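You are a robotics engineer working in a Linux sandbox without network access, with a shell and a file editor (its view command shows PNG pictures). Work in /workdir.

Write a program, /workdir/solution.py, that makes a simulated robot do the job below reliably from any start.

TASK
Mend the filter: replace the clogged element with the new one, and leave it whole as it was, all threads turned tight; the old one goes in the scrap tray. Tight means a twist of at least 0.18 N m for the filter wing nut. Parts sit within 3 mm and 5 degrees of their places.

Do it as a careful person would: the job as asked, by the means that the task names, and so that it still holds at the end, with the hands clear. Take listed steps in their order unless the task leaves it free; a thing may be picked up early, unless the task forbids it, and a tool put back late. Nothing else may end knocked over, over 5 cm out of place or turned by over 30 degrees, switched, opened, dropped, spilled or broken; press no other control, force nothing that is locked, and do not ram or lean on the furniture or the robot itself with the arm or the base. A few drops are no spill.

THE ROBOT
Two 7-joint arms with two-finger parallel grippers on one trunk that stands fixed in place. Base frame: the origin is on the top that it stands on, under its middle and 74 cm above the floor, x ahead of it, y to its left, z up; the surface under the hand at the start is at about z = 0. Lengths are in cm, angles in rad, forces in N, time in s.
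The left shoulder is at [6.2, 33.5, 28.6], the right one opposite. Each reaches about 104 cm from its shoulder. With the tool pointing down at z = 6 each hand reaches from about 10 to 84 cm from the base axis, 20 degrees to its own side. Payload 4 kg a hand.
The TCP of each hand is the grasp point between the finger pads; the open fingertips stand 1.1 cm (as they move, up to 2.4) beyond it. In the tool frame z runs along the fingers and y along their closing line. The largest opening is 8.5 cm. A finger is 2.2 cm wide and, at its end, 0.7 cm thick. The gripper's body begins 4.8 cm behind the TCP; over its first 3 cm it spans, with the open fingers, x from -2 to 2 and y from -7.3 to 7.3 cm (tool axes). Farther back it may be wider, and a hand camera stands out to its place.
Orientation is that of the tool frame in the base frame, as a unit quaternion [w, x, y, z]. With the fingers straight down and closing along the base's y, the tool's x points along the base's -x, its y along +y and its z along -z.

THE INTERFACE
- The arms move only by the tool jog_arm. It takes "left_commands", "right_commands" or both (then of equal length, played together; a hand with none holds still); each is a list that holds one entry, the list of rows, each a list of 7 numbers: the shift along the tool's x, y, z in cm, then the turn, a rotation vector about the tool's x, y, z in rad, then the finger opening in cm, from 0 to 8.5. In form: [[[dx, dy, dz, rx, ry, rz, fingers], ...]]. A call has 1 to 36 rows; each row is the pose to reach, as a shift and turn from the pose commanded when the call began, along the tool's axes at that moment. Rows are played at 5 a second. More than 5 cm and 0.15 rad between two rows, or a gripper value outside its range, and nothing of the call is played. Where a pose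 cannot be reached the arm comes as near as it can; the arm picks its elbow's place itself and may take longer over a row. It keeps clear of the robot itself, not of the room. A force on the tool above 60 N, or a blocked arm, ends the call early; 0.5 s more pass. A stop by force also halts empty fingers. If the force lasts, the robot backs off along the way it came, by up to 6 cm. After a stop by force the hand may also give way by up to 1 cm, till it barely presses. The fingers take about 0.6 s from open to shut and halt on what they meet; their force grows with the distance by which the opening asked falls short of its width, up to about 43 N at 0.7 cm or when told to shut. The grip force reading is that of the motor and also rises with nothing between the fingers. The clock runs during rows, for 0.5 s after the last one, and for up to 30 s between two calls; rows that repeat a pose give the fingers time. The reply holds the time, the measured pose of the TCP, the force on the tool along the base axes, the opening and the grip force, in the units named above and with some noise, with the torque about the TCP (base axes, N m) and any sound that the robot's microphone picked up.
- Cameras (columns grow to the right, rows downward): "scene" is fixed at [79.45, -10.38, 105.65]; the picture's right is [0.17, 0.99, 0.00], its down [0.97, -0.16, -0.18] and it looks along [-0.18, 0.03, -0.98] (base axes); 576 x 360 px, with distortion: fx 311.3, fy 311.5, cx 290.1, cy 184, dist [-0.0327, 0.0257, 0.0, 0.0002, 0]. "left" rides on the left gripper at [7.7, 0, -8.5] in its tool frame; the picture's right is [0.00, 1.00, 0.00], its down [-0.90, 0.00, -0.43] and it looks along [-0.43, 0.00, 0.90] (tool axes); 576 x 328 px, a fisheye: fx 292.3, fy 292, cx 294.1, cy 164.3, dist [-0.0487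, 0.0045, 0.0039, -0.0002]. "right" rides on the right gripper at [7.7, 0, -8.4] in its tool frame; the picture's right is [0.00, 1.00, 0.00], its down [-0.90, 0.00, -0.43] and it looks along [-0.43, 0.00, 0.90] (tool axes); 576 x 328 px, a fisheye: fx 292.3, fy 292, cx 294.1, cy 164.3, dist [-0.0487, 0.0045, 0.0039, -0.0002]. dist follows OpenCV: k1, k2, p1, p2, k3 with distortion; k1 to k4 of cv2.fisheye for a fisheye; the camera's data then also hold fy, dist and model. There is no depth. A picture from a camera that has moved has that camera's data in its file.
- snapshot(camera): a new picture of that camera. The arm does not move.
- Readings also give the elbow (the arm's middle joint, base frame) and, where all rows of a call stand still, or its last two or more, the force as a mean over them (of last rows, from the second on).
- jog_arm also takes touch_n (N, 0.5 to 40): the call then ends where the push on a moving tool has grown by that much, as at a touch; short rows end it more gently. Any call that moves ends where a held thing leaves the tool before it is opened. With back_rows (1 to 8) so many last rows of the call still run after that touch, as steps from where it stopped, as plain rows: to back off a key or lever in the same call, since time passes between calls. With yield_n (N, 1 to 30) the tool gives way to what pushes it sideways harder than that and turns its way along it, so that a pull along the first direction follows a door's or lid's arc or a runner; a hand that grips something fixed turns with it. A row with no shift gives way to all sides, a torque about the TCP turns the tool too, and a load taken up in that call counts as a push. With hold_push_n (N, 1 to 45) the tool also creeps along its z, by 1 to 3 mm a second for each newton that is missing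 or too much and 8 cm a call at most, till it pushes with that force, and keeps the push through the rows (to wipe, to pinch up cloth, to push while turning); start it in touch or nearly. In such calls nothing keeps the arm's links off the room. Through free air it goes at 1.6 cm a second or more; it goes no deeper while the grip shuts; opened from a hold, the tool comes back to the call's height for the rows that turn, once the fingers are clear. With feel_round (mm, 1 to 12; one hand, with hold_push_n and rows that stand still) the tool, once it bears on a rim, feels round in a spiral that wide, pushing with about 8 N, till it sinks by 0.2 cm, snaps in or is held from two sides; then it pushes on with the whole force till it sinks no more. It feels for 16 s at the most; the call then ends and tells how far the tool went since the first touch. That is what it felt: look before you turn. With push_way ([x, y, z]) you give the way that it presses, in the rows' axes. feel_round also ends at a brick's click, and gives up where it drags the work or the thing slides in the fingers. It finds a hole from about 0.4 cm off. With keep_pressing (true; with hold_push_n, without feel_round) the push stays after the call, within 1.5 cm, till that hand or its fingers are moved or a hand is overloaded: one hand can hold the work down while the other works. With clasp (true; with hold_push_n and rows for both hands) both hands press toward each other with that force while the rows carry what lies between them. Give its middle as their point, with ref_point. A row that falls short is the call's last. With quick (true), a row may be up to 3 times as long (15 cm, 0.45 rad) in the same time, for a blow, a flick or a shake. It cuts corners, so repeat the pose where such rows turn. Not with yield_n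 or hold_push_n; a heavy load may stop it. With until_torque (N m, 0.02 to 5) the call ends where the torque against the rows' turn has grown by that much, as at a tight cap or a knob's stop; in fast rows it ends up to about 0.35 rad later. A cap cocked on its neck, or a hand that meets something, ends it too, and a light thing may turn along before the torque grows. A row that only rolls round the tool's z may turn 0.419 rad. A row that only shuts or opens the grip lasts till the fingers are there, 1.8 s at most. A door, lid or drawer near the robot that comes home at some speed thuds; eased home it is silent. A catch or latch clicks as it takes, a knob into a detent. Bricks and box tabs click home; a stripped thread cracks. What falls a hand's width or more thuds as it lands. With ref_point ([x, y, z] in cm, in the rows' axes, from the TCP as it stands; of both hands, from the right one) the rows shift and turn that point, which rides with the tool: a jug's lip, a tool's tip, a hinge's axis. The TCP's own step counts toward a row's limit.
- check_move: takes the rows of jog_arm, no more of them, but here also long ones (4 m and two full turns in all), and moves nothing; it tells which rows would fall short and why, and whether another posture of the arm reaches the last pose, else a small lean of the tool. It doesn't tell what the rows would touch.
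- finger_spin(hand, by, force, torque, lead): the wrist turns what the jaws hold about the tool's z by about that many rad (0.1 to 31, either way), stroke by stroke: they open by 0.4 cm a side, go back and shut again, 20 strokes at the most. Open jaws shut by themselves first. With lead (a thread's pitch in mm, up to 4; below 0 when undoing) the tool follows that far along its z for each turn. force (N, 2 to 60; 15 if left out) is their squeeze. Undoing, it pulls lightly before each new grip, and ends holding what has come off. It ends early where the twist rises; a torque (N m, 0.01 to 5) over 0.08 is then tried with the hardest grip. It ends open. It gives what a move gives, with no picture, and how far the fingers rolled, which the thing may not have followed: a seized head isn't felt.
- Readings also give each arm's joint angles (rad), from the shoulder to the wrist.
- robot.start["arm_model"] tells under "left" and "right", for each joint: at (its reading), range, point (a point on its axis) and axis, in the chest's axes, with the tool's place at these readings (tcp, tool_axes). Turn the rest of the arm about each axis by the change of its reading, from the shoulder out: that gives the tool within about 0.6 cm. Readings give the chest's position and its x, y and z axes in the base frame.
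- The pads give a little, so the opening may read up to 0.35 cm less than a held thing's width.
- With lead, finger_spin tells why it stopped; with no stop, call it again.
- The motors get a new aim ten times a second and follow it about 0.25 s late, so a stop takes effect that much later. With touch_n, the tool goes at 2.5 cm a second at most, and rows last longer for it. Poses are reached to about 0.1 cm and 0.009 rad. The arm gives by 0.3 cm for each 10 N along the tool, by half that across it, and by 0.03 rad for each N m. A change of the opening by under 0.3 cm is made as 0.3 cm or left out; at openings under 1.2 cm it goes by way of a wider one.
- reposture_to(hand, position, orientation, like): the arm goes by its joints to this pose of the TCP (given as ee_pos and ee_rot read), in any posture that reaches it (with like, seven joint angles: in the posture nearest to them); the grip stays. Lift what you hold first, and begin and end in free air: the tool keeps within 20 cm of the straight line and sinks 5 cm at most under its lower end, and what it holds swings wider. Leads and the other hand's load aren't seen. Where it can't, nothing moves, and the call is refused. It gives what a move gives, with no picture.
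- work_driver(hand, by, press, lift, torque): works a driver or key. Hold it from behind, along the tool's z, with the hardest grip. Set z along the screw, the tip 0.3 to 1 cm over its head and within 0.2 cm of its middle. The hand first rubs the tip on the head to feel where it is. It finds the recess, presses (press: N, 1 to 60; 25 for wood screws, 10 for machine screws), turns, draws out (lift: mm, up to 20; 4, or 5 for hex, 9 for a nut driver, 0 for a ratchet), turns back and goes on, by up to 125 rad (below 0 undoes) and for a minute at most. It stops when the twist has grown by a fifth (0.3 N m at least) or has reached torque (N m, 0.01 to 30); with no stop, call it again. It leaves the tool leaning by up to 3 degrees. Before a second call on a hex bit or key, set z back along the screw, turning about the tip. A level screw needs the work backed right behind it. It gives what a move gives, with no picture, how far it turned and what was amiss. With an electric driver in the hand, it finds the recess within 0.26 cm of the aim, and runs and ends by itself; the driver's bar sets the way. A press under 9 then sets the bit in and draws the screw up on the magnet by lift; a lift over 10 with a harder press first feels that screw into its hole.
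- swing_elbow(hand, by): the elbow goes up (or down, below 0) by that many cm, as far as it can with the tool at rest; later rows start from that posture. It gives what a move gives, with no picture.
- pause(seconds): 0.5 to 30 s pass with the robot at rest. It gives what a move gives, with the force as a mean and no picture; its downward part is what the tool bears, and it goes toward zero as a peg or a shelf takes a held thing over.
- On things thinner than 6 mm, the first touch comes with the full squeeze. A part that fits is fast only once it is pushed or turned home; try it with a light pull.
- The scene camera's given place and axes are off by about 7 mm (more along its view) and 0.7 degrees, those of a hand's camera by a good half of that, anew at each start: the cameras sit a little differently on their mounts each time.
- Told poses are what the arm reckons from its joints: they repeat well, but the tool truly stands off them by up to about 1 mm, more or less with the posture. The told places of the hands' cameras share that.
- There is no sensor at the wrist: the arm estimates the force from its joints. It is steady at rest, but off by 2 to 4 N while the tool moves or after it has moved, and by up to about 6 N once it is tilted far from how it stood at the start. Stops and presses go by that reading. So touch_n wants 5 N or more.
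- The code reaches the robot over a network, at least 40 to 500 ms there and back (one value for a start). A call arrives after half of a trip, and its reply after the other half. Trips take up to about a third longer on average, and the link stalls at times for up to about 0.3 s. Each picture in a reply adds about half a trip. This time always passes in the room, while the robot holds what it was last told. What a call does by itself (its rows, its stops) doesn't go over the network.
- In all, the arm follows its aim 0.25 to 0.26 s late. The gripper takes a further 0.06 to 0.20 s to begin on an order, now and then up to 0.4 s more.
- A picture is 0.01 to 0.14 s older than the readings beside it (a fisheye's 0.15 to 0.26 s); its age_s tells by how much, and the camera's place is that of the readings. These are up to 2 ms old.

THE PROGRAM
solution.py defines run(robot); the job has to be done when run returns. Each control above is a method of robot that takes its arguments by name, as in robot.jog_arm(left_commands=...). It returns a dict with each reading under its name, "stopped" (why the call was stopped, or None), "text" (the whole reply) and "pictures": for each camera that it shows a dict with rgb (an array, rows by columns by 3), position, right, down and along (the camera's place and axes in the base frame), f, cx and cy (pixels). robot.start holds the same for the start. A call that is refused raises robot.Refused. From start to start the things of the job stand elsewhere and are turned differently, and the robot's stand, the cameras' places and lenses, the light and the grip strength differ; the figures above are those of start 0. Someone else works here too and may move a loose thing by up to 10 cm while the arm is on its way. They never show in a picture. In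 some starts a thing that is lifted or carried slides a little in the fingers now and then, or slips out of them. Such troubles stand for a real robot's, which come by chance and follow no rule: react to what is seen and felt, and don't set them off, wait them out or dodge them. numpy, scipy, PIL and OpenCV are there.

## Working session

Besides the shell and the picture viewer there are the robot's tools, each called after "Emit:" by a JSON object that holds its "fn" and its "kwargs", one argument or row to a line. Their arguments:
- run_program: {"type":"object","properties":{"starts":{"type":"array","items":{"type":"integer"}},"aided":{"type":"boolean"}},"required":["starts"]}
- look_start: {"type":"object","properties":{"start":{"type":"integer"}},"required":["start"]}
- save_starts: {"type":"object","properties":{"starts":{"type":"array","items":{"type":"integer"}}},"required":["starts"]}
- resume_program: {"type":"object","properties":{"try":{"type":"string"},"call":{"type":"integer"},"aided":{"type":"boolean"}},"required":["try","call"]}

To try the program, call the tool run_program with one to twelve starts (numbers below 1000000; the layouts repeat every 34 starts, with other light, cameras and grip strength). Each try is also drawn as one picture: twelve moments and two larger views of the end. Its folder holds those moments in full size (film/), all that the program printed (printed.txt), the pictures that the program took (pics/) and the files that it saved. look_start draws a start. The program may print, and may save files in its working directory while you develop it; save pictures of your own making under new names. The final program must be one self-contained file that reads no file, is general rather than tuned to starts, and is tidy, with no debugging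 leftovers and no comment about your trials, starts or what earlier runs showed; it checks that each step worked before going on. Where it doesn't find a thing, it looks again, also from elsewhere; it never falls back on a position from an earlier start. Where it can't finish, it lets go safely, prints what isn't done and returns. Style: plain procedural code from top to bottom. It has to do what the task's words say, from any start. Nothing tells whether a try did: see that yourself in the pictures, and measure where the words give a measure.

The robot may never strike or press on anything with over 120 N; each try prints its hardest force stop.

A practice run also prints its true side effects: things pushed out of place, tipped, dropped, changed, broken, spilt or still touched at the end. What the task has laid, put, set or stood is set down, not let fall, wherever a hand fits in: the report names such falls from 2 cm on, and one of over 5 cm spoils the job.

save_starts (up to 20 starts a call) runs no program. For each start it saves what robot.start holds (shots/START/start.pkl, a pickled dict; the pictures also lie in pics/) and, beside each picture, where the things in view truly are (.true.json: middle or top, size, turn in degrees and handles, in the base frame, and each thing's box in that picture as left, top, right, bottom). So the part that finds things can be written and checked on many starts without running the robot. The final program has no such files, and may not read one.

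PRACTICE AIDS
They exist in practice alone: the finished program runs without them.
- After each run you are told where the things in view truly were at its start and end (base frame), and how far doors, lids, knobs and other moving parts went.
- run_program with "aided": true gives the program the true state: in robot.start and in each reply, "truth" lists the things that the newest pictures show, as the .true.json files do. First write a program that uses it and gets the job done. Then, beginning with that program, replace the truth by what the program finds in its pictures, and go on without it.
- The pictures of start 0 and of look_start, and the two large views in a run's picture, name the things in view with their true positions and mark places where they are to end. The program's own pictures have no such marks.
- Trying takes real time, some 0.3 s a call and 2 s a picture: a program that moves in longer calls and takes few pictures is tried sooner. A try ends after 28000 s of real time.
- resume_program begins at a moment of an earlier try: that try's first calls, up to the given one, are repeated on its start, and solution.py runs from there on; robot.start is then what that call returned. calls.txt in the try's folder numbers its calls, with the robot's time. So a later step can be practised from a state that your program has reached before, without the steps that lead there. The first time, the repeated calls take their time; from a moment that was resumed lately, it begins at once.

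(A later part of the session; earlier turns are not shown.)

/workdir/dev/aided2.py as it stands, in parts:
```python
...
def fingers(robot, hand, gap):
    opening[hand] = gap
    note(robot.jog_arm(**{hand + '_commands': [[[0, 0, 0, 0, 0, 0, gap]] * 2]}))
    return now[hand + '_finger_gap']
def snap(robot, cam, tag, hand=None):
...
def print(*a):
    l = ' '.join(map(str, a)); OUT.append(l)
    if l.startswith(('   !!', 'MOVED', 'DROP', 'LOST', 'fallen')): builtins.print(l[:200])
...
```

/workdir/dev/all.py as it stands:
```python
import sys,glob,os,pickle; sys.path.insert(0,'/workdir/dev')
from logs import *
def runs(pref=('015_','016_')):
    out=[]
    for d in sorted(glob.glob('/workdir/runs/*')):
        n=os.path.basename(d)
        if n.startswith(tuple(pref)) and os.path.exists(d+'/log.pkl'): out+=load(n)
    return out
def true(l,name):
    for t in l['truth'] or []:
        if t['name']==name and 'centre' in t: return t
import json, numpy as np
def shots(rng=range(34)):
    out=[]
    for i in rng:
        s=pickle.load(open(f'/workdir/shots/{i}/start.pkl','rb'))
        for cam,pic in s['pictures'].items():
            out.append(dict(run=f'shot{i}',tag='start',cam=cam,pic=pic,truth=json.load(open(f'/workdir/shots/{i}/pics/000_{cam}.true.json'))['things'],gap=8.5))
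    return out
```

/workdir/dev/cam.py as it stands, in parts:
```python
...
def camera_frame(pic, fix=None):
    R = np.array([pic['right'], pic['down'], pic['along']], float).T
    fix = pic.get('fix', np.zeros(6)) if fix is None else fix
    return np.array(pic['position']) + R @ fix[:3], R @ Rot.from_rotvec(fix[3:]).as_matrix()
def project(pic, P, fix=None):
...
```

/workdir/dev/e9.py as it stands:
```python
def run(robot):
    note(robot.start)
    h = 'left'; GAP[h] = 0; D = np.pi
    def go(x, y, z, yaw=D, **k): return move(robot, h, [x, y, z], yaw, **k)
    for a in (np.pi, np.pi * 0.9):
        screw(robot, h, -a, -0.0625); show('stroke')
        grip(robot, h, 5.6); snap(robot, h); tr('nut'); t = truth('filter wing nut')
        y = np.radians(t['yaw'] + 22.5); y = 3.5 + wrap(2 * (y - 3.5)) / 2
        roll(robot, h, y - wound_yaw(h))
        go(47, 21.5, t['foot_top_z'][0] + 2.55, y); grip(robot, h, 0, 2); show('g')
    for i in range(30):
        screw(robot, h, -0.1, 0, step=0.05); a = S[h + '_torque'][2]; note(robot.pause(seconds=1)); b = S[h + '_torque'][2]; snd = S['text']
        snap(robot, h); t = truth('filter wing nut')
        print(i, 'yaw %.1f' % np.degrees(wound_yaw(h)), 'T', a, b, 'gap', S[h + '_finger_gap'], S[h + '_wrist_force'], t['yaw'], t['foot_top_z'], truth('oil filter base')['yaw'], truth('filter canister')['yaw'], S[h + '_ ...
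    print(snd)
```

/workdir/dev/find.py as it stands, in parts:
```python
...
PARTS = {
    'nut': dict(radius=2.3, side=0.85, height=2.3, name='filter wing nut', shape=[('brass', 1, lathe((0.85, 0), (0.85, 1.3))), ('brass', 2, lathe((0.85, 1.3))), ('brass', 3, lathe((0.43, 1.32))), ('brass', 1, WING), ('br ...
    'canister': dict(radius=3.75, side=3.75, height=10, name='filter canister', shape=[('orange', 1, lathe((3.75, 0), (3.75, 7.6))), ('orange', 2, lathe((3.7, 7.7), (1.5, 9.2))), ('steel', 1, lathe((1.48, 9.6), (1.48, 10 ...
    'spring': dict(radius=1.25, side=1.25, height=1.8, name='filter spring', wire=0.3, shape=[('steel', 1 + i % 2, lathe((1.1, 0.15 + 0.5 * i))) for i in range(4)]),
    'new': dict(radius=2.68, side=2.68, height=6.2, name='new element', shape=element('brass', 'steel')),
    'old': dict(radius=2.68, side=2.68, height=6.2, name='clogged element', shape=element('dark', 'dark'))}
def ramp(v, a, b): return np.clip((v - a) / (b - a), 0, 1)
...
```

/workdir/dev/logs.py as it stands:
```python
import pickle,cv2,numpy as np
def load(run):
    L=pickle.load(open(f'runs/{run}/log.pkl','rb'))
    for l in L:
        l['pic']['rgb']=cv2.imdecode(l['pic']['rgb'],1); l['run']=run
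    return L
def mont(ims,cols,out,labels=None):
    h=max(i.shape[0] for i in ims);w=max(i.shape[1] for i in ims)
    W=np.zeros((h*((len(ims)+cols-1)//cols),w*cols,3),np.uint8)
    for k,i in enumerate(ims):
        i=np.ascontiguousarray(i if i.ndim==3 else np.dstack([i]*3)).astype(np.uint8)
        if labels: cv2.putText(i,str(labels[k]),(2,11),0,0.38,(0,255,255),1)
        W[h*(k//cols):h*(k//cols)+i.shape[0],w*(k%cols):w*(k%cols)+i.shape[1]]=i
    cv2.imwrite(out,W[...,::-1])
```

View /workdir/dev/a.png

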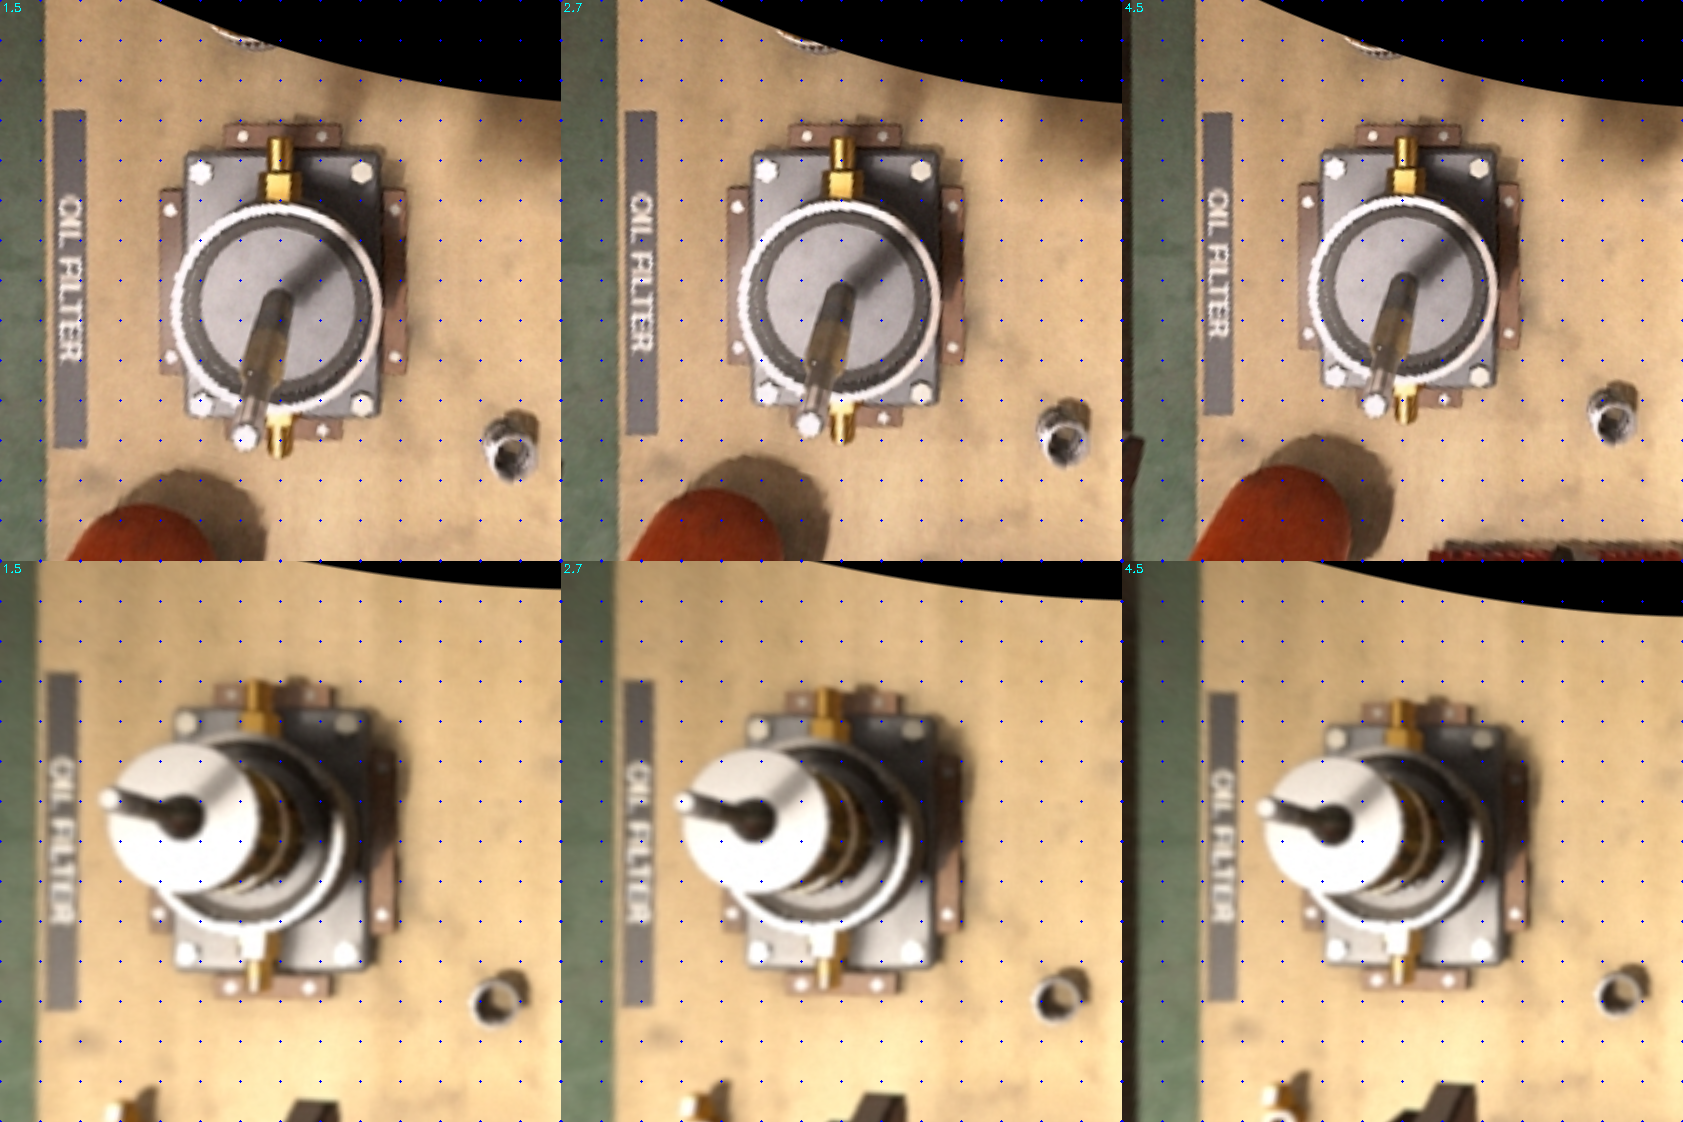

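```bash
cd /workdir; cat > dev/core.py <<'E'
"""Replace the clogged element of the oil filter.

The wing nut, the canister and the spring come off and are set aside on the board, the old
element goes into the scrap tray, and the filter is built up again round the new element.
The left hand works on the filter; the right one fetches what is too far for it.
Lengths are in cm, angles in rad, forces in N and twists in N m.
"""
import cv2
import numpy as np
from scipy.optimize import least_squares
from scipy.spatial.transform import Rotation as Rot


# ---------------------------------------------------------------- the things and the robot

def lathe(*profile):
    """Points on a solid of revolution, from its (radius, height) pairs."""
    return np.array([[r * np.cos(a), r * np.sin(a), z] for r, z in profile for a in np.arange(20) * np.pi / 10])


def element(pleats, caps):
    return [(caps, 1, lathe((2.68, 0), (2.68, 0.3))), (pleats, 2, lathe((2.55, 0.3), (2.55, 5.9))),
            (caps, 1, lathe((2.68, 5.9), (2.68, 6.2))), ('dark', 3, lathe((0.76, 6.3)))]


BOARD_SIZE, BOARD_TOP = np.array([68, 30]), 1.5
TRAY_SIZE, TRAY_FLOOR, TRAY_RIM = np.array([15, 14]), 1.9, 4.3
PLATE_SIZE, PLATE_TOP = np.array([15, 12]), 2.3
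BOWL_RADIUS, BOWL_TOP, SEAT, STUD_TOP = 4.5, 6.3, 5.5, 16.2
LEAFLET_TOP = 27
LEAD = 0.125 / (2 * np.pi)      # the nut's travel for each rad
FLAT = 0.35                     # a flat of the nut's hub lies at this angle to its wings
TIGHT = 0.45                    # twist aimed for: well over the 0.18 asked, as the reading is noisy

WING = np.array([[x, y, z] for y in (-0.25, 0.25)
                 for x, z in [(0.8, 0.4), (1.5, 0.65), (2.3, 1.2), (2.3, 2.3), (1.6, 2.35), (0.8, 1.3)]])

# radius, side, height: size as it stands and height of its axis as it lies; seat: its foot on the filter.
# width, span: what the fingers meet as it stands and as it lies; pinch: where, above its foot;
# depth: how far beyond the TCP that is.  face: height and radii of the circles on its top.
# shape: convex pieces as (colour, tint, points); pieces of unlike tint show an edge between them.
PARTS = {
    'wing nut': dict(
        radius=2.3, side=0.85, height=2.3, seat=15.5, width=1.7, span=4.6, pinch=0.75, depth=1.8,
        opening=5.6, face=(1.3, (0.85, 0.43)),
        shape=[('brass', 1, lathe((0.85, 0), (0.85, 1.3))), ('brass', 2, lathe((0.85, 1.3))),
               ('brass', 3, lathe((0.43, 1.32))), ('brass', 1, WING), ('brass', 1, WING * [-1, 1, 1])]),
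    'canister': dict(
        radius=3.75, side=3.75, height=10, seat=SEAT, width=2.9, span=7.4, pinch=9.5, depth=1.6,
        opening=6, face=(10, (1.48, 0.44)),
        shape=[('orange', 1, lathe((3.75, 0), (3.75, 7.6))), ('orange', 2, lathe((3.7, 7.7), (1.5, 9.2))),
               ('steel', 1, lathe((1.48, 9.6), (1.48, 10))), ('steel', 3, lathe((0.44, 10.1)))]),
    'spring': dict(
        radius=1.25, side=1.25, height=1.8, seat=11.7, width=2.4, span=2.4, pinch=0.9, depth=1.65,
        opening=5, wire=0.3, shape=[('steel', 1 + i % 2, lathe((1.1, 0.15 + 0.5 * i))) for i in range(4)]),
    'old element': dict(
        radius=2.68, side=2.68, height=6.2, seat=SEAT, width=5.25, span=5.2, pinch=6, depth=0.3,
        opening=7.8, face=(6.2, (2.68, 0.8)), shape=element('dark', 'dark')),
    'new element': dict(
        radius=2.68, side=2.68, height=6.2, seat=SEAT, width=5.25, span=5.2, pinch=6, depth=0.3,
        opening=7.8, face=(6.2, (2.68, 0.76)), shape=element('brass', 'steel'))}
NUT = PARTS['wing nut']
TINTS = [(0, 0, 0), (255, 0, 0), (0, 255, 0), (0, 0, 255)]

UPPER_ARM, FOREARM, WRIST = 42.1, 31.4, 31.0
FINGERTIP, FINGER_HALF_WIDTH = 2.42, 1.1
PARKING = {'left': np.array([30., 48, 40]), 'right': np.array([30., -48, 40])}

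now = {}        # the newest readings
shoulder = {}   # hand: its shoulder's place
aim = {}        # hand: the commanded (position, rotation)
opening = {}    # hand: the commanded finger opening
mount = {}      # camera: correction of its told pose (shift, rotation vector)
site = {}       # 'stud': xy; 'board' and 'tray': (centre, axes)
where = {}      # part: its place as dict(xy, floor, heading, lying)
held = {}       # the part in the fingers and how it is held; empty if there is none


class Trouble(Exception):
    """A step did not work."""


def wrap(angle, period=2 * np.pi):
    return (angle + period / 2) % period - period / 2


def ramp(value, low, high):
    return np.clip((value - low) / (high - low), 0, 1)


def distance(a, b):
    return np.linalg.norm(np.asarray(a)[..., :2] - np.asarray(b)[..., :2], axis=-1)


def at_height(xy, z):
    xy = np.asarray(xy, float)[..., :2]
    return np.concatenate([xy, np.broadcast_to(z, xy.shape[:-1])[..., None]], -1)


def inside(xy, centre, axes, size):
    """How far inside a rectangle the points are."""
    return (size / 2 - np.abs((xy - centre) @ axes.T)).min(-1)


def on_stud(place):
    return distance(place['xy'], site['stud']) < 0.8 and place['floor'] >= SEAT


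def floor_at(xy):
    """The height of what a part would stand on at these points."""
    centre, axes = site['board']
    z = np.where(inside(xy, centre, axes, BOARD_SIZE) > 0, BOARD_TOP, 0)
    z = np.where(inside(xy, *site['tray'], TRAY_SIZE) > 0, TRAY_FLOOR, z)
    z = np.where(inside(xy, site['stud'], axes, PLATE_SIZE) > 0, PLATE_TOP, z)
    return np.where(distance(xy, site['stud']) < BOWL_RADIUS, SEAT, z)


def middle(part, place):
    return at_height(place['xy'], place['floor'] + (PARTS[part]['side'] if place['lying'] else PARTS[part]['height'] / 2))


def attitude(place):
    """A standing nut's wings point along its heading, and so does the top of a lying part."""
    quarter = np.pi / 2 * place['lying']
    return Rot.from_euler('ZYZ', [place['heading'], quarter, quarter]).as_matrix()


def pieces(part, place):
    turn, centre = attitude(place), middle(part, place)
    return [(colour, tint, (points - [0, 0, PARTS[part]['height'] / 2]) @ turn.T + centre)
            for colour, tint, points in PARTS[part]['shape']]


def hand_balls(gap):
    """The hand as balls (x, y, z, radius) in the tool frame: ten for the fingers, then body and camera."""
    finger = [(gap / 2 + 0.5, 1, 1.3), (gap / 2 + 0.6, -0.5, 1.3), (gap / 2 + 1, -2, 1.5),
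              (gap / 2 + 1.8, -3.6, 1.7), (5.3, -6.5, 2.3)]
    body = [(0, 0, -7.5, 2.7), (7.7, 0, -10, 3.2), (0, 0, -13, 5), (0, 0, -20, 5.5), (0, 0, -28, 6)]
    return np.array([(0, side * y, z, r) for y, z, r in finger for side in (-1, 1)] + body)


def measured(hand):
    w, x, y, z = now[hand + '_ee_rot']
    return np.array(now[hand + '_ee_pos'], float), Rot.from_quat([x, y, z, w])


# ---------------------------------------------------------------- pictures

def camera_frame(pic):
    axes = np.array([pic['right'], pic['down'], pic['along']], float).T
    return pic['position'] + axes @ pic['fix'][:3], axes @ Rot.from_rotvec(pic['fix'][3:]).as_matrix()


def project(pic, points):
    eye, axes = camera_frame(pic)
    v, k = (points - eye) @ axes, pic['dist']
    r = np.hypot(v[..., 0], v[..., 1]) + 1e-9
    if pic['model'] == 'fisheye':
        t = np.minimum(np.arctan2(r, v[..., 2]), 1.5)
        bent = t * (1 + k[0] * t ** 2 + k[1] * t ** 4 + k[2] * t ** 6 + k[3] * t ** 8)
    else:
        t = np.minimum(r / np.maximum(v[..., 2], 1e-3), 2)
        bent = t * (1 + k[0] * t ** 2 + k[1] * t ** 4 + k[4] * t ** 6)
    return v[..., :2] * (bent / r)[..., None] * [pic['f'], pic['fy']] + [pic['cx'], pic['cy']]


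def level_grid(centre, z, cells, size):
    """A square of points at height z, so many cells to each side of the centre."""
    steps = np.arange(-cells, cells + 1) * size
    return at_height(np.dstack(np.meshgrid(centre[0] + steps, centre[1] + steps, indexing='ij')), z)


def sample(pic, names, points):
    """The named layers of a picture at a grid of points."""
    pixels = project(pic, points).astype(np.float32)
    return np.dstack([cv2.remap(pic[name], pixels, None, cv2.INTER_LINEAR) for name in names])


def colour_layers(rgb):
    """How much each pixel looks like each material; ratios of channels don't mind shadows."""
    red, green, blue = (cv2.GaussianBlur(rgb.astype(np.float32), (0, 0), 0.6) + 4).transpose(2, 0, 1)
    g, b = green / red, blue / red
    wood = (abs(g - 0.85) < 0.09) & (abs(b - 0.63) < 0.12) & (red > 90) & (red < 250)
    light = 200
    if wood.sum() > 500:
        g, b = g * 0.85 / np.median(g[wood]), b * 0.62 / np.median(b[wood])
        light = np.percentile(red[(abs(g - 0.85) < 0.15) & (b > 0.5)], 85)
    hue = (g - b) / np.maximum(1 - b, 0.05)
    table, warm = ramp(g, 1.02, 1.09), ramp(g, 0.8, 0.72)
    spots = cv2.morphologyEx(blue, cv2.MORPH_TOPHAT, np.ones((21, 21)))
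    glint = ramp(spots, 25, 55) * ramp(red, 235, 250) * ramp(b, 0.7, 0.8)
    layers = dict(green=table, red=warm * ramp(hue, 0.24, 0.17),
                  orange=warm * ramp(hue, 0.14, 0.2) * ramp(hue, 0.45, 0.38),
                  steel=np.maximum(glint, ramp(b, 0.67, 0.77) * (1 - table) * ramp(red, 257, 250)),
                  brass=np.maximum(0.6 * glint, ramp(b, 0.52, 0.42) * ramp(hue, 0.33, 0.42)),
                  dark=ramp(np.maximum(red, green) / light, 0.45, 0.25), tone=np.sqrt(rgb.astype(float)))
    return {name: layer.astype(np.float32) for name, layer in layers.items()}


def blank_out(pic, points):
    cv2.fillConvexPoly(pic['clear'], cv2.convexHull(np.int32(project(pic, points))), 0)


def look(robot, camera):
    """A new picture with its colour layers; 'clear' is 0 where the fingers hide the view."""
    now.update(robot.snapshot(camera=camera))
    pic = dict(now['pictures'][camera], fix=mount[camera])
    pic.update(colour_layers(pic['rgb']), clear=np.ones(pic['rgb'].shape[:2], np.float32))
    if camera != 'scene':
        tcp, turn = measured(camera)
        for *centre, radius in hand_balls(now[camera + '_finger_gap'])[:10]:
            blank_out(pic, tcp + turn.apply(centre + radius * lathe((1, 0), (0.7, 0.7), (0.7, -0.7))))
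    return pic


def edge_field(image, noise):
    """Edge directions as vectors of twice their angle, evened out for contrast."""
    image = cv2.GaussianBlur(image, (0, 0), 1)
    dx, dy = (cv2.Sobel(image, cv2.CV_32F, *order, scale=1 / 8) for order in ((0, 1), (1, 0)))
    xx, yy, xy = (dx * dx).sum(2), (dy * dy).sum(2), (dx * dy).sum(2)
    return np.dstack([xx - yy, 2 * xy]) / (2 * cv2.GaussianBlur(xx + yy, (0, 0), 3) + noise)[..., None]


def face_centre(pic, part, xy, foot, slack):
    """The exact centre of the circles on top of a standing part, or None if they are not near xy."""
    height, radii = PARTS[part]['face']
    size = 0.04
    half = int((max(radii) + 0.2) / size)
    grid = level_grid(xy, foot + height, half + int(slack / size) + 1, size)
    x, y, _ = level_grid((0, 0), 0, half, size).transpose(2, 0, 1)
    rings = sum(np.exp(-0.5 * ((np.hypot(x, y) - r) / size) ** 2) / np.sqrt(r) for r in radii)
    angle = 2 * np.arctan2(y, x)
    kernel = np.float32(np.dstack([rings * np.cos(angle), rings * np.sin(angle)]) / rings.sum())
    score = cv2.matchTemplate(edge_field(sample(pic, ['tone'], grid), 0.02), kernel, cv2.TM_CCORR)
    i, j = np.unravel_index(score.argmax(), score.shape)
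    if score[i, j] < 0.28 or min(i, j) == 0 or max(i, j) == len(score) - 1:
        return None
    between = [(a - c) / (2 * (a - 2 * b + c) - 1e-9) for a, b, c in (score[i - 1:i + 2, j], score[i, j - 1:j + 2])]
    return grid[i + half, j + half] + size * np.array([*between, 0])


def match(pic, part, place, headings, slack, cells):
    """Shift and turn a sketch of the part, so many cells across, till its colours and edges fit best."""
    spec = PARTS[part]
    size = np.hypot(2 * spec['radius'], spec['height']) / cells
    centre, eye = middle(part, place), camera_frame(pic)[0]
    names = sorted({colour for colour, _, _ in spec['shape']})
    half = int(cells * min(1.5, 0.6 * np.linalg.norm(centre - eye) / abs(eye[2] - centre[2]) + 0.15))
    grid = level_grid(centre, centre[2], half + slack, size)
    clear = sample(pic, ['clear'], grid)
    colours, edges = sample(pic, names, grid) * clear, edge_field(sample(pic, ['tone'], grid), 0.04) * clear
    fits = []
    for heading in headings:
        trial = dict(place, heading=heading)
        axis = attitude(trial)[:, 2]
        toward_eye = axis * np.sign((eye - centre) @ axis)
        paint, sketch = np.zeros((2, 2 * half + 1, 2 * half + 1, 3), np.uint8)
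        for colour, tint, points in sorted(pieces(part, trial), key=lambda piece: piece[2].mean(0) @ toward_eye):
            flat = eye + (points - eye) * (centre[2] - eye[2]) / (points - eye)[:, 2:] - centre
            hull = cv2.convexHull(np.int32(np.round(16 * (flat[:, 1::-1] / size + half))))
            for image, ink in ((paint, TINTS[1 + names.index(colour)]), (sketch, TINTS[tint])):
                if 'wire' in spec:
                    cv2.polylines(image, [hull], True, ink, round(spec['wire'] / size), cv2.LINE_8, 4)
                else:
                    cv2.fillConvexPoly(image, hull, ink, cv2.LINE_8, 4)
        paint = np.float32(paint[..., :len(names)] / 255)
        away = cv2.distanceTransform(np.uint8(paint.sum(2) == 0), cv2.DIST_L2, 3)
        around = np.float32((away > cells / 30) & (away < cells / 6))[..., None]
        contrast = (paint - 1.6 * around * paint.sum((0, 1)) / around.sum()) / paint.sum()
        lines = edge_field(np.float32(sketch), 1)
        by_edges = cv2.matchTemplate(edges, lines / (lines ** 2).sum(), cv2.TM_CCORR)
        score = (by_edges + cv2.matchTemplate(colours, contrast, cv2.TM_CCORR)) / 2
        i, j = np.unravel_index(score.argmax(), score.shape)
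        fits.append(dict(trial, xy=grid[i + half, j + half, :2], score=score[i, j], edges=by_edges[i, j]))
    return max(fits, key=lambda fit: fit['score'])


def fit_part(pic, part, xy, floor, lying, slack=16):
    """The best place near xy for the part, standing or lying on a floor of that height."""
    turns = 16 if lying else 8 if part == 'wing nut' else 1
    place = match(pic, part, dict(xy=xy, floor=floor, lying=lying), np.arange(turns) * np.pi / 8, slack, 40)
    for step in (0.13, 0.04):
        place = match(pic, part, place, place['heading'] + step * np.array([0, -1, 1, -2, 2][:turns]), 6, 56)
    return place


def without_decoys(pic, part):
    """The picture with the known things blanked out that share a colour with the part."""
    pic = dict(pic, clear=pic['clear'].copy())
    own = {colour for colour, _, _ in PARTS[part]['shape']}
    others = [piece for other in where if other != part for piece in pieces(other, where[other])]
    for side in (-1, 1):
        port = at_height(site['stud'] + side * 5.8 * site['board'][1][0], 4)
        others.append(('brass', 1, port + lathe((1.5, -1), (1.5, 1))))
    for colour, _, points in others:
        if colour in own:
            blank_out(pic, points)
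    return pic


def blobs(pic, part, grid, allowed):
    """Where the part's colours stand out in the grid, the likeliest first."""
    names = sorted({colour for colour, _, _ in PARTS[part]['shape']})
    names = [name for name in names if name != 'dark'] or names
    seen = (sample(pic, names, grid) * sample(pic, ['clear'], grid)).sum(2)
    near, far = cv2.GaussianBlur(seen, (0, 0), 3.5), cv2.GaussianBlur(seen, (0, 0), 8)
    rise = np.where(allowed, (near - far) / (far + 0.15), 0)
    found = []
    while len(found) < 12 and rise.max() > 0.1:
        found.append(grid[np.unravel_index(rise.argmax(), rise.shape)][:2])
        rise[distance(grid, found[-1]) < 1.2 * PARTS[part]['radius']] = 0
    return found


def behind_board(xy):
    """How far the points are beyond the board's back edge, where the leaflet stands."""
    centre, axes = site['board']
    return (xy - centre) @ axes[1] - BOARD_SIZE[1] / 2


def spot(pic, part, around, reach, ruled_out=()):
    """The best place for a loose part within reach of a point; its score tells how good that is."""
    pic, size = without_decoys(pic, part), PARTS[part]['radius'] / 5
    xy = level_grid(around, 0, int(reach / size) + 15, size)[..., :2]
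    allowed = (distance(xy, around) < reach) & (inside(xy, *site['board'], BOARD_SIZE) > -25)
    allowed &= behind_board(xy) < 12
    for wrong in ruled_out:
        allowed &= distance(xy, wrong) > 1.5
    best = dict(score=0)
    for blob in blobs(pic, part, at_height(xy, floor_at(xy) + PARTS[part]['height'] / 2), allowed):
        for lying in (False, True):
            place = fit_part(pic, part, blob, float(floor_at(blob)), lying)
            if place['score'] > best['score']:
                best = place
    return best


def fit_rectangle(pics, colour, sign, z, size, around, reach):
    """The rectangle with the colour inside (sign 1) or round it (sign -1): centre, axes and score."""
    cell, band = 0.5, 3
    half = int((np.hypot(*size) / 2 + band) / cell)
    grid = level_grid(around, z, half + int(reach / cell), cell)
    seen, count = np.zeros((2, *grid.shape[:2]))
    for pic in pics:
        layer, clear = sample(pic, [colour, 'clear'], grid).transpose(2, 0, 1)
        seen, count = seen + layer * clear, count + clear
    seen = np.float32(seen / np.maximum(count, 0.5))
    offsets = level_grid((0, 0), 0, half, cell)[..., :2]
    fits = []
    for angle in np.arange(0, np.pi, 0.025):
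        axes = np.array([[np.cos(angle), np.sin(angle)], [-np.sin(angle), np.cos(angle)]])
        depth = inside(offsets, 0, axes, size)
        kernel = np.float32(sign * np.clip(depth / cell, -1, 1) * (abs(depth) < band))
        score = cv2.matchTemplate(seen, kernel / kernel[kernel > 0].sum(), cv2.TM_CCORR)
        i, j = np.unravel_index(score.argmax(), score.shape)
        fits.append((grid[i + half, j + half, :2], axes, score[i, j]))
    return max(fits, key=lambda fit: fit[2])
E
cat > dev/off.py <<'E'
import sys,time; sys.path.insert(0,'/workdir/dev')
from all import *
import core as C
from core import *
np.set_printoptions(precision=2,suppress=True,linewidth=200)
NAME={'wing nut':'filter wing nut','canister':'filter canister','spring':'filter spring','old element':'clogged element','new element':'new element'}
class Fake:
    def __init__(s,l): s.l=l
    def snapshot(s,camera):
        l=s.l; r={'pictures':{camera:{k:v for k,v in l['pic'].items() if k!='fix'}}}
        if camera!='scene': r.update({camera+'_ee_pos':l['tcp'],camera+'_ee_rot':l['rot'],camera+'_finger_gap':l['gap']})
        return r
def pic_of(l):
    mount[l['cam']]=np.array(l['pic'].get('fix',np.zeros(6)))
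    return look(Fake(l),l['cam'])
def set_site(start):
    T={}
    for i in range(start%34,start%34+1):
        for cam in ('scene','left','right'):
            for t in json.load(open(f'/workdir/shots/{i}/pics/000_{cam}.true.json'))['things']:
                if 'centre' in t: T[t['name']]=t
    b=T['oil filter base'] if 'oil filter base' in T else T['filter canister']; a=np.radians(b['yaw']); ax=np.array([[np.cos(a),np.sin(a)],[-np.sin(a),np.cos(a)]]); F=np.array(b['centre'][:2])
    site.update(stud=F,board=(F+3*ax[1],ax),tray=(F+23.5*ax[0]+8*ax[1],ax))
def start_of(l): return int(l['run'].split('start')[-1].replace('shot',''))
def set_where(l):
    where.clear()
    for p,n in NAME.items():
        t=true(l,n)
        if t and t['tilt']<10: where[p]=dict(xy=np.array(t['centre'][:2]),floor=t['foot_top_z'][0],lying=False,heading=np.radians(t['yaw']))
E
cat > /tmp/t.py <<'E'
import sys; sys.path.insert(0,'dev')
from off import *
L=pickle.load(open('/tmp/L.pkl','rb')); S=[l for l in shots() if l['cam']=='scene']
for l in S:
    set_site(start_of(l)); pic=pic_of(l); t0=time.time(); F=site['stud']
    grid=level_grid((50,0),SEAT+5,70,0.75)
    fits=sorted([fit_part(pic,'canister',b,SEAT,False) for b in blobs(pic,'canister',grid,True)],key=lambda f:-f['score'])
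    bad=[f['score'] for f in fits if distance(f['xy'],F)>3]
    b=fit_rectangle([pic],'green',-1,BOARD_TOP,BOARD_SIZE,F,8); t=fit_rectangle([pic],'red',1,3,TRAY_SIZE,b[0],35)
    where.clear(); n=spot(pic,'new element',F,45); tn=true(l,'new element')
    print(l['run'],'can',fits[0]['xy']-F,'%.2f %.2f'%(fits[0]['score'],max(bad+[0])),'board',b[0]-site['board'][0],'%.3f %.2f'%(b[1][0]@site['board'][1][1],b[2]),'tray',t[0]-site['tray'][0],'%.2f'%t[2],'new',n['score'] and n['xy']-tn['centre'][:2],'%.2f'%n['score'],n.get('lying'),'%.1fs'%(time.time()-t0))
E
python /tmp/t.py
```

```text
shot0 can [-0.56  0.44] 0.56 0.17 board [-0.5  0.5] 0.004 0.78 tray [-1.   0.5] 0.97 new [-0.46  0.26] 0.49 False 2.0s
shot1 can [-1.12 -0.25] 0.50 0.17 board [-1.5  0. ] -0.017 0.83 tray [-2.  -0.5] 0.98 new [-1.06 -0.33] 0.55 False 2.1s
shot2 can [-1.06  0.38] 0.57 0.22 board [-1.   0.5] 0.004 0.90 tray [-1.  0.] 0.98 new [-1.03  0.88] 0.46 False 2.0s
shot3 can [-0.56 -0.99] 0.58 0.22 board [ 0.12 -0.88] 0.019 0.70 tray [-1.23 -1.46] 0.96 new [-0.08 -0.8 ] 0.46 False 2.1s
shot4 can [-0.47 -1.6 ] 0.55 0.16 board [-0.5 -1.5] -0.025 0.74 tray [-1. -2.] 0.99 new [-0.35 -1.3 ] 0.55 False 2.1s
shot5 can [ 0.94 -0.85] 0.58 0.22 board [ 1. -1.] 0.004 0.88 tray [ 1.  -0.5] 0.99 new [ 0.97 -1.09] 0.62 False 2.0s
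shot6 can [0.25 0.31] 0.63 0.27 board [0.5 0.5] 0.004 0.62 tray [-0.5 -0.5] 0.96 new [0.56 1.34] 0.50 False 2.7s
shot7 can [ 0.23 -0.39] 0.56 0.27 board [ 0.12 -0.38] -0.006 0.80 tray [-0.23 -0.46] 0.81 new [ 0.18 -0.27] 0.55 False 2.0s
shot8 can [-0.62 -0.7 ] 0.57 0.27 board [-0.38 -0.88] -0.006 0.76 tray [-0.73 -0.96] 0.89 new [-0.45 -0.76] 0.55 False 2.4s
shot9 can [-0.75 -0.69] 0.57 0.18 board [-0.5 -1. ] 0.004 0.87 tray [-1.  -0.5] 0.98 new [-0.77 -0.9 ] 0.57 False 1.9s
shot10 can [-0.91  0.51] 0.57 0.28 board [-0.88  0.62] -0.006 0.89 tray [-1.23  0.54] 0.96 new [-1.08  0.64] 0.54 False 2.0s
shot11 can [0.19 0.25] 0.55 0.23 board [0.5 0.5] 0.004 0.84 tray [0.5 0. ] 0.99 new [ 0.04 -0.09] 0.45 False 2.0s
shot12 can [0.94 0.21] 0.50 0.19 board [1.12 0.12] -0.006 0.88 tray [0.77 0.04] 0.95 new [1.09 0.18] 0.54 False 1.9s
shot13 can [-0.88 -0.79] 0.51 0.20 board [-0.38 -1.38] -0.006 0.78 tray [-1.23 -0.96] 0.75 new [-0.71 -0.87] 0.66 False 2.0s
shot14 can [0.5  1.31] 0.57 0.17 board [0.5 1.5] 0.004 0.85 tray [0.  1.5] 0.95 new [0.32 1.22] 0.61 False 1.9s
shot15 can [-1.75  0.5 ] 0.57 0.22 board [-1.5  0.5] 0.004 0.79 tray [-2.   0.5] 0.95 new [-1.71  0.63] 0.41 False 1.8s
shot16 can [-0.56  0.69] 0.56 0.23 board [-0.5  1. ] -0.021 0.88 tray [-0.5  0.5] 0.99 new [-0.87  0.31] 0.46 False 1.9s
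shot17 can [-0.03 -1.29] 0.52 0.17 board [ 0.12 -1.38] -0.006 0.89 tray [-0.23 -1.46] 0.98 new [-0.22 -1.29] 0.57 False 1.9s
shot18 can [ 0.28 -0.56] 0.58 0.15 board [0.5 0. ] 0.004 0.80 tray [0.5 0. ] 0.98 new [ 0.43 -1.12] 0.44 False 1.9s
shot19 can [-1.41 -1.31] 0.57 0.23 board [-1.5 -1.5] 0.004 0.83 tray [-2.  -1.5] 0.96 new [-1.26 -1.08] 0.42 False 1.9s
shot20 can [-0.06  1.21] 0.51 0.16 board [0.12 1.62] -0.006 0.81 tray [0.27 1.54] 0.96 new [-0.05  1.26] 0.58 False 2.1s
shot21 can [-1.19  0.28] 0.53 0.27 board [-0.88  0.12] -0.006 0.83 tray [-1.23  0.04] 0.89 new [-1.06  0.3 ] 0.58 False 2.0s
shot22 can [ 0.4  -0.53] 0.52 0.16 board [ 0.5 -1. ] 0.004 0.87 tray [ 0.5 -0.5] 0.97 new [ 0.5  -0.65] 0.48 False 2.1s
shot23 can [ 0.75 -0.22] 0.53 0.20 board [1.12 0.12] -0.006 0.91 tray [0.77 0.04] 0.98 new [ 0.75 -0.26] 0.59 False 2.1s
shot24 can [-0.81 -1.35] 0.65 0.19 board [-0.38 -1.88] -0.006 0.58 tray [-1.73 -1.46] 0.84 new [-0.48 -1.53] 0.60 False 2.8s
shot25 can [-0.75 -1.06] 0.60 0.23 board [-0.5 -1. ] 0.004 0.82 tray [-1. -1.] 0.99 new [-0.49 -1.21] 0.52 False 2.1s
shot26 can [-1.07 -0.96] 0.49 0.15 board [-1.  -0.5] 0.004 0.72 tray [-1.5 -0.5] 0.88 new [-1.17 -0.9 ] 0.56 False 2.7s
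shot27 can [0.69 0.5 ] 0.60 0.17 board [0.5 0.5] -0.000 0.72 tray [ 0.5 -0. ] 0.96 new [0.78 0.75] 0.47 False 2.2s
shot28 can [1.44 0.67] 0.58 0.14 board [2.  0.5] 0.004 0.81 tray [1.5 0.5] 0.97 new [1.35 1.16] 0.57 False 2.1s
shot29 can [-0.44 -1.48] 0.60 0.17 board [-0.38 -1.38] 0.019 0.81 tray [-1.23 -1.96] 0.96 new [ 0.06 -1.52] 0.51 False 2.0s
shot30 can [ 1.16 -1.51] 0.64 0.34 board [ 2.12 -1.88] 0.019 0.62 tray [ 0.77 -1.46] 0.94 new [ 1.31 -1.77] 0.51 False 2.3s
shot31 can [-1.94 -0.88] 0.50 0.16 board [-2. -1.] 0.004 0.85 tray [-2.5 -1. ] 0.92 new [-2.05 -0.73] 0.39 False 1.9s
shot32 can [-0.72 -0.85] 0.54 0.17 board [-0.5 -1. ] -0.017 0.69 tray [-1.  -1.5] 0.78 new [-0.53 -1.4 ] 0.49 False 1.9s
shot33 can [-0.4   0.53] 0.56 0.17 board [0.12 0.62] -0.006 0.75 tray [-0.73  0.54] 0.80 new [-0.46  0.36] 0.55 False 1.9s
```

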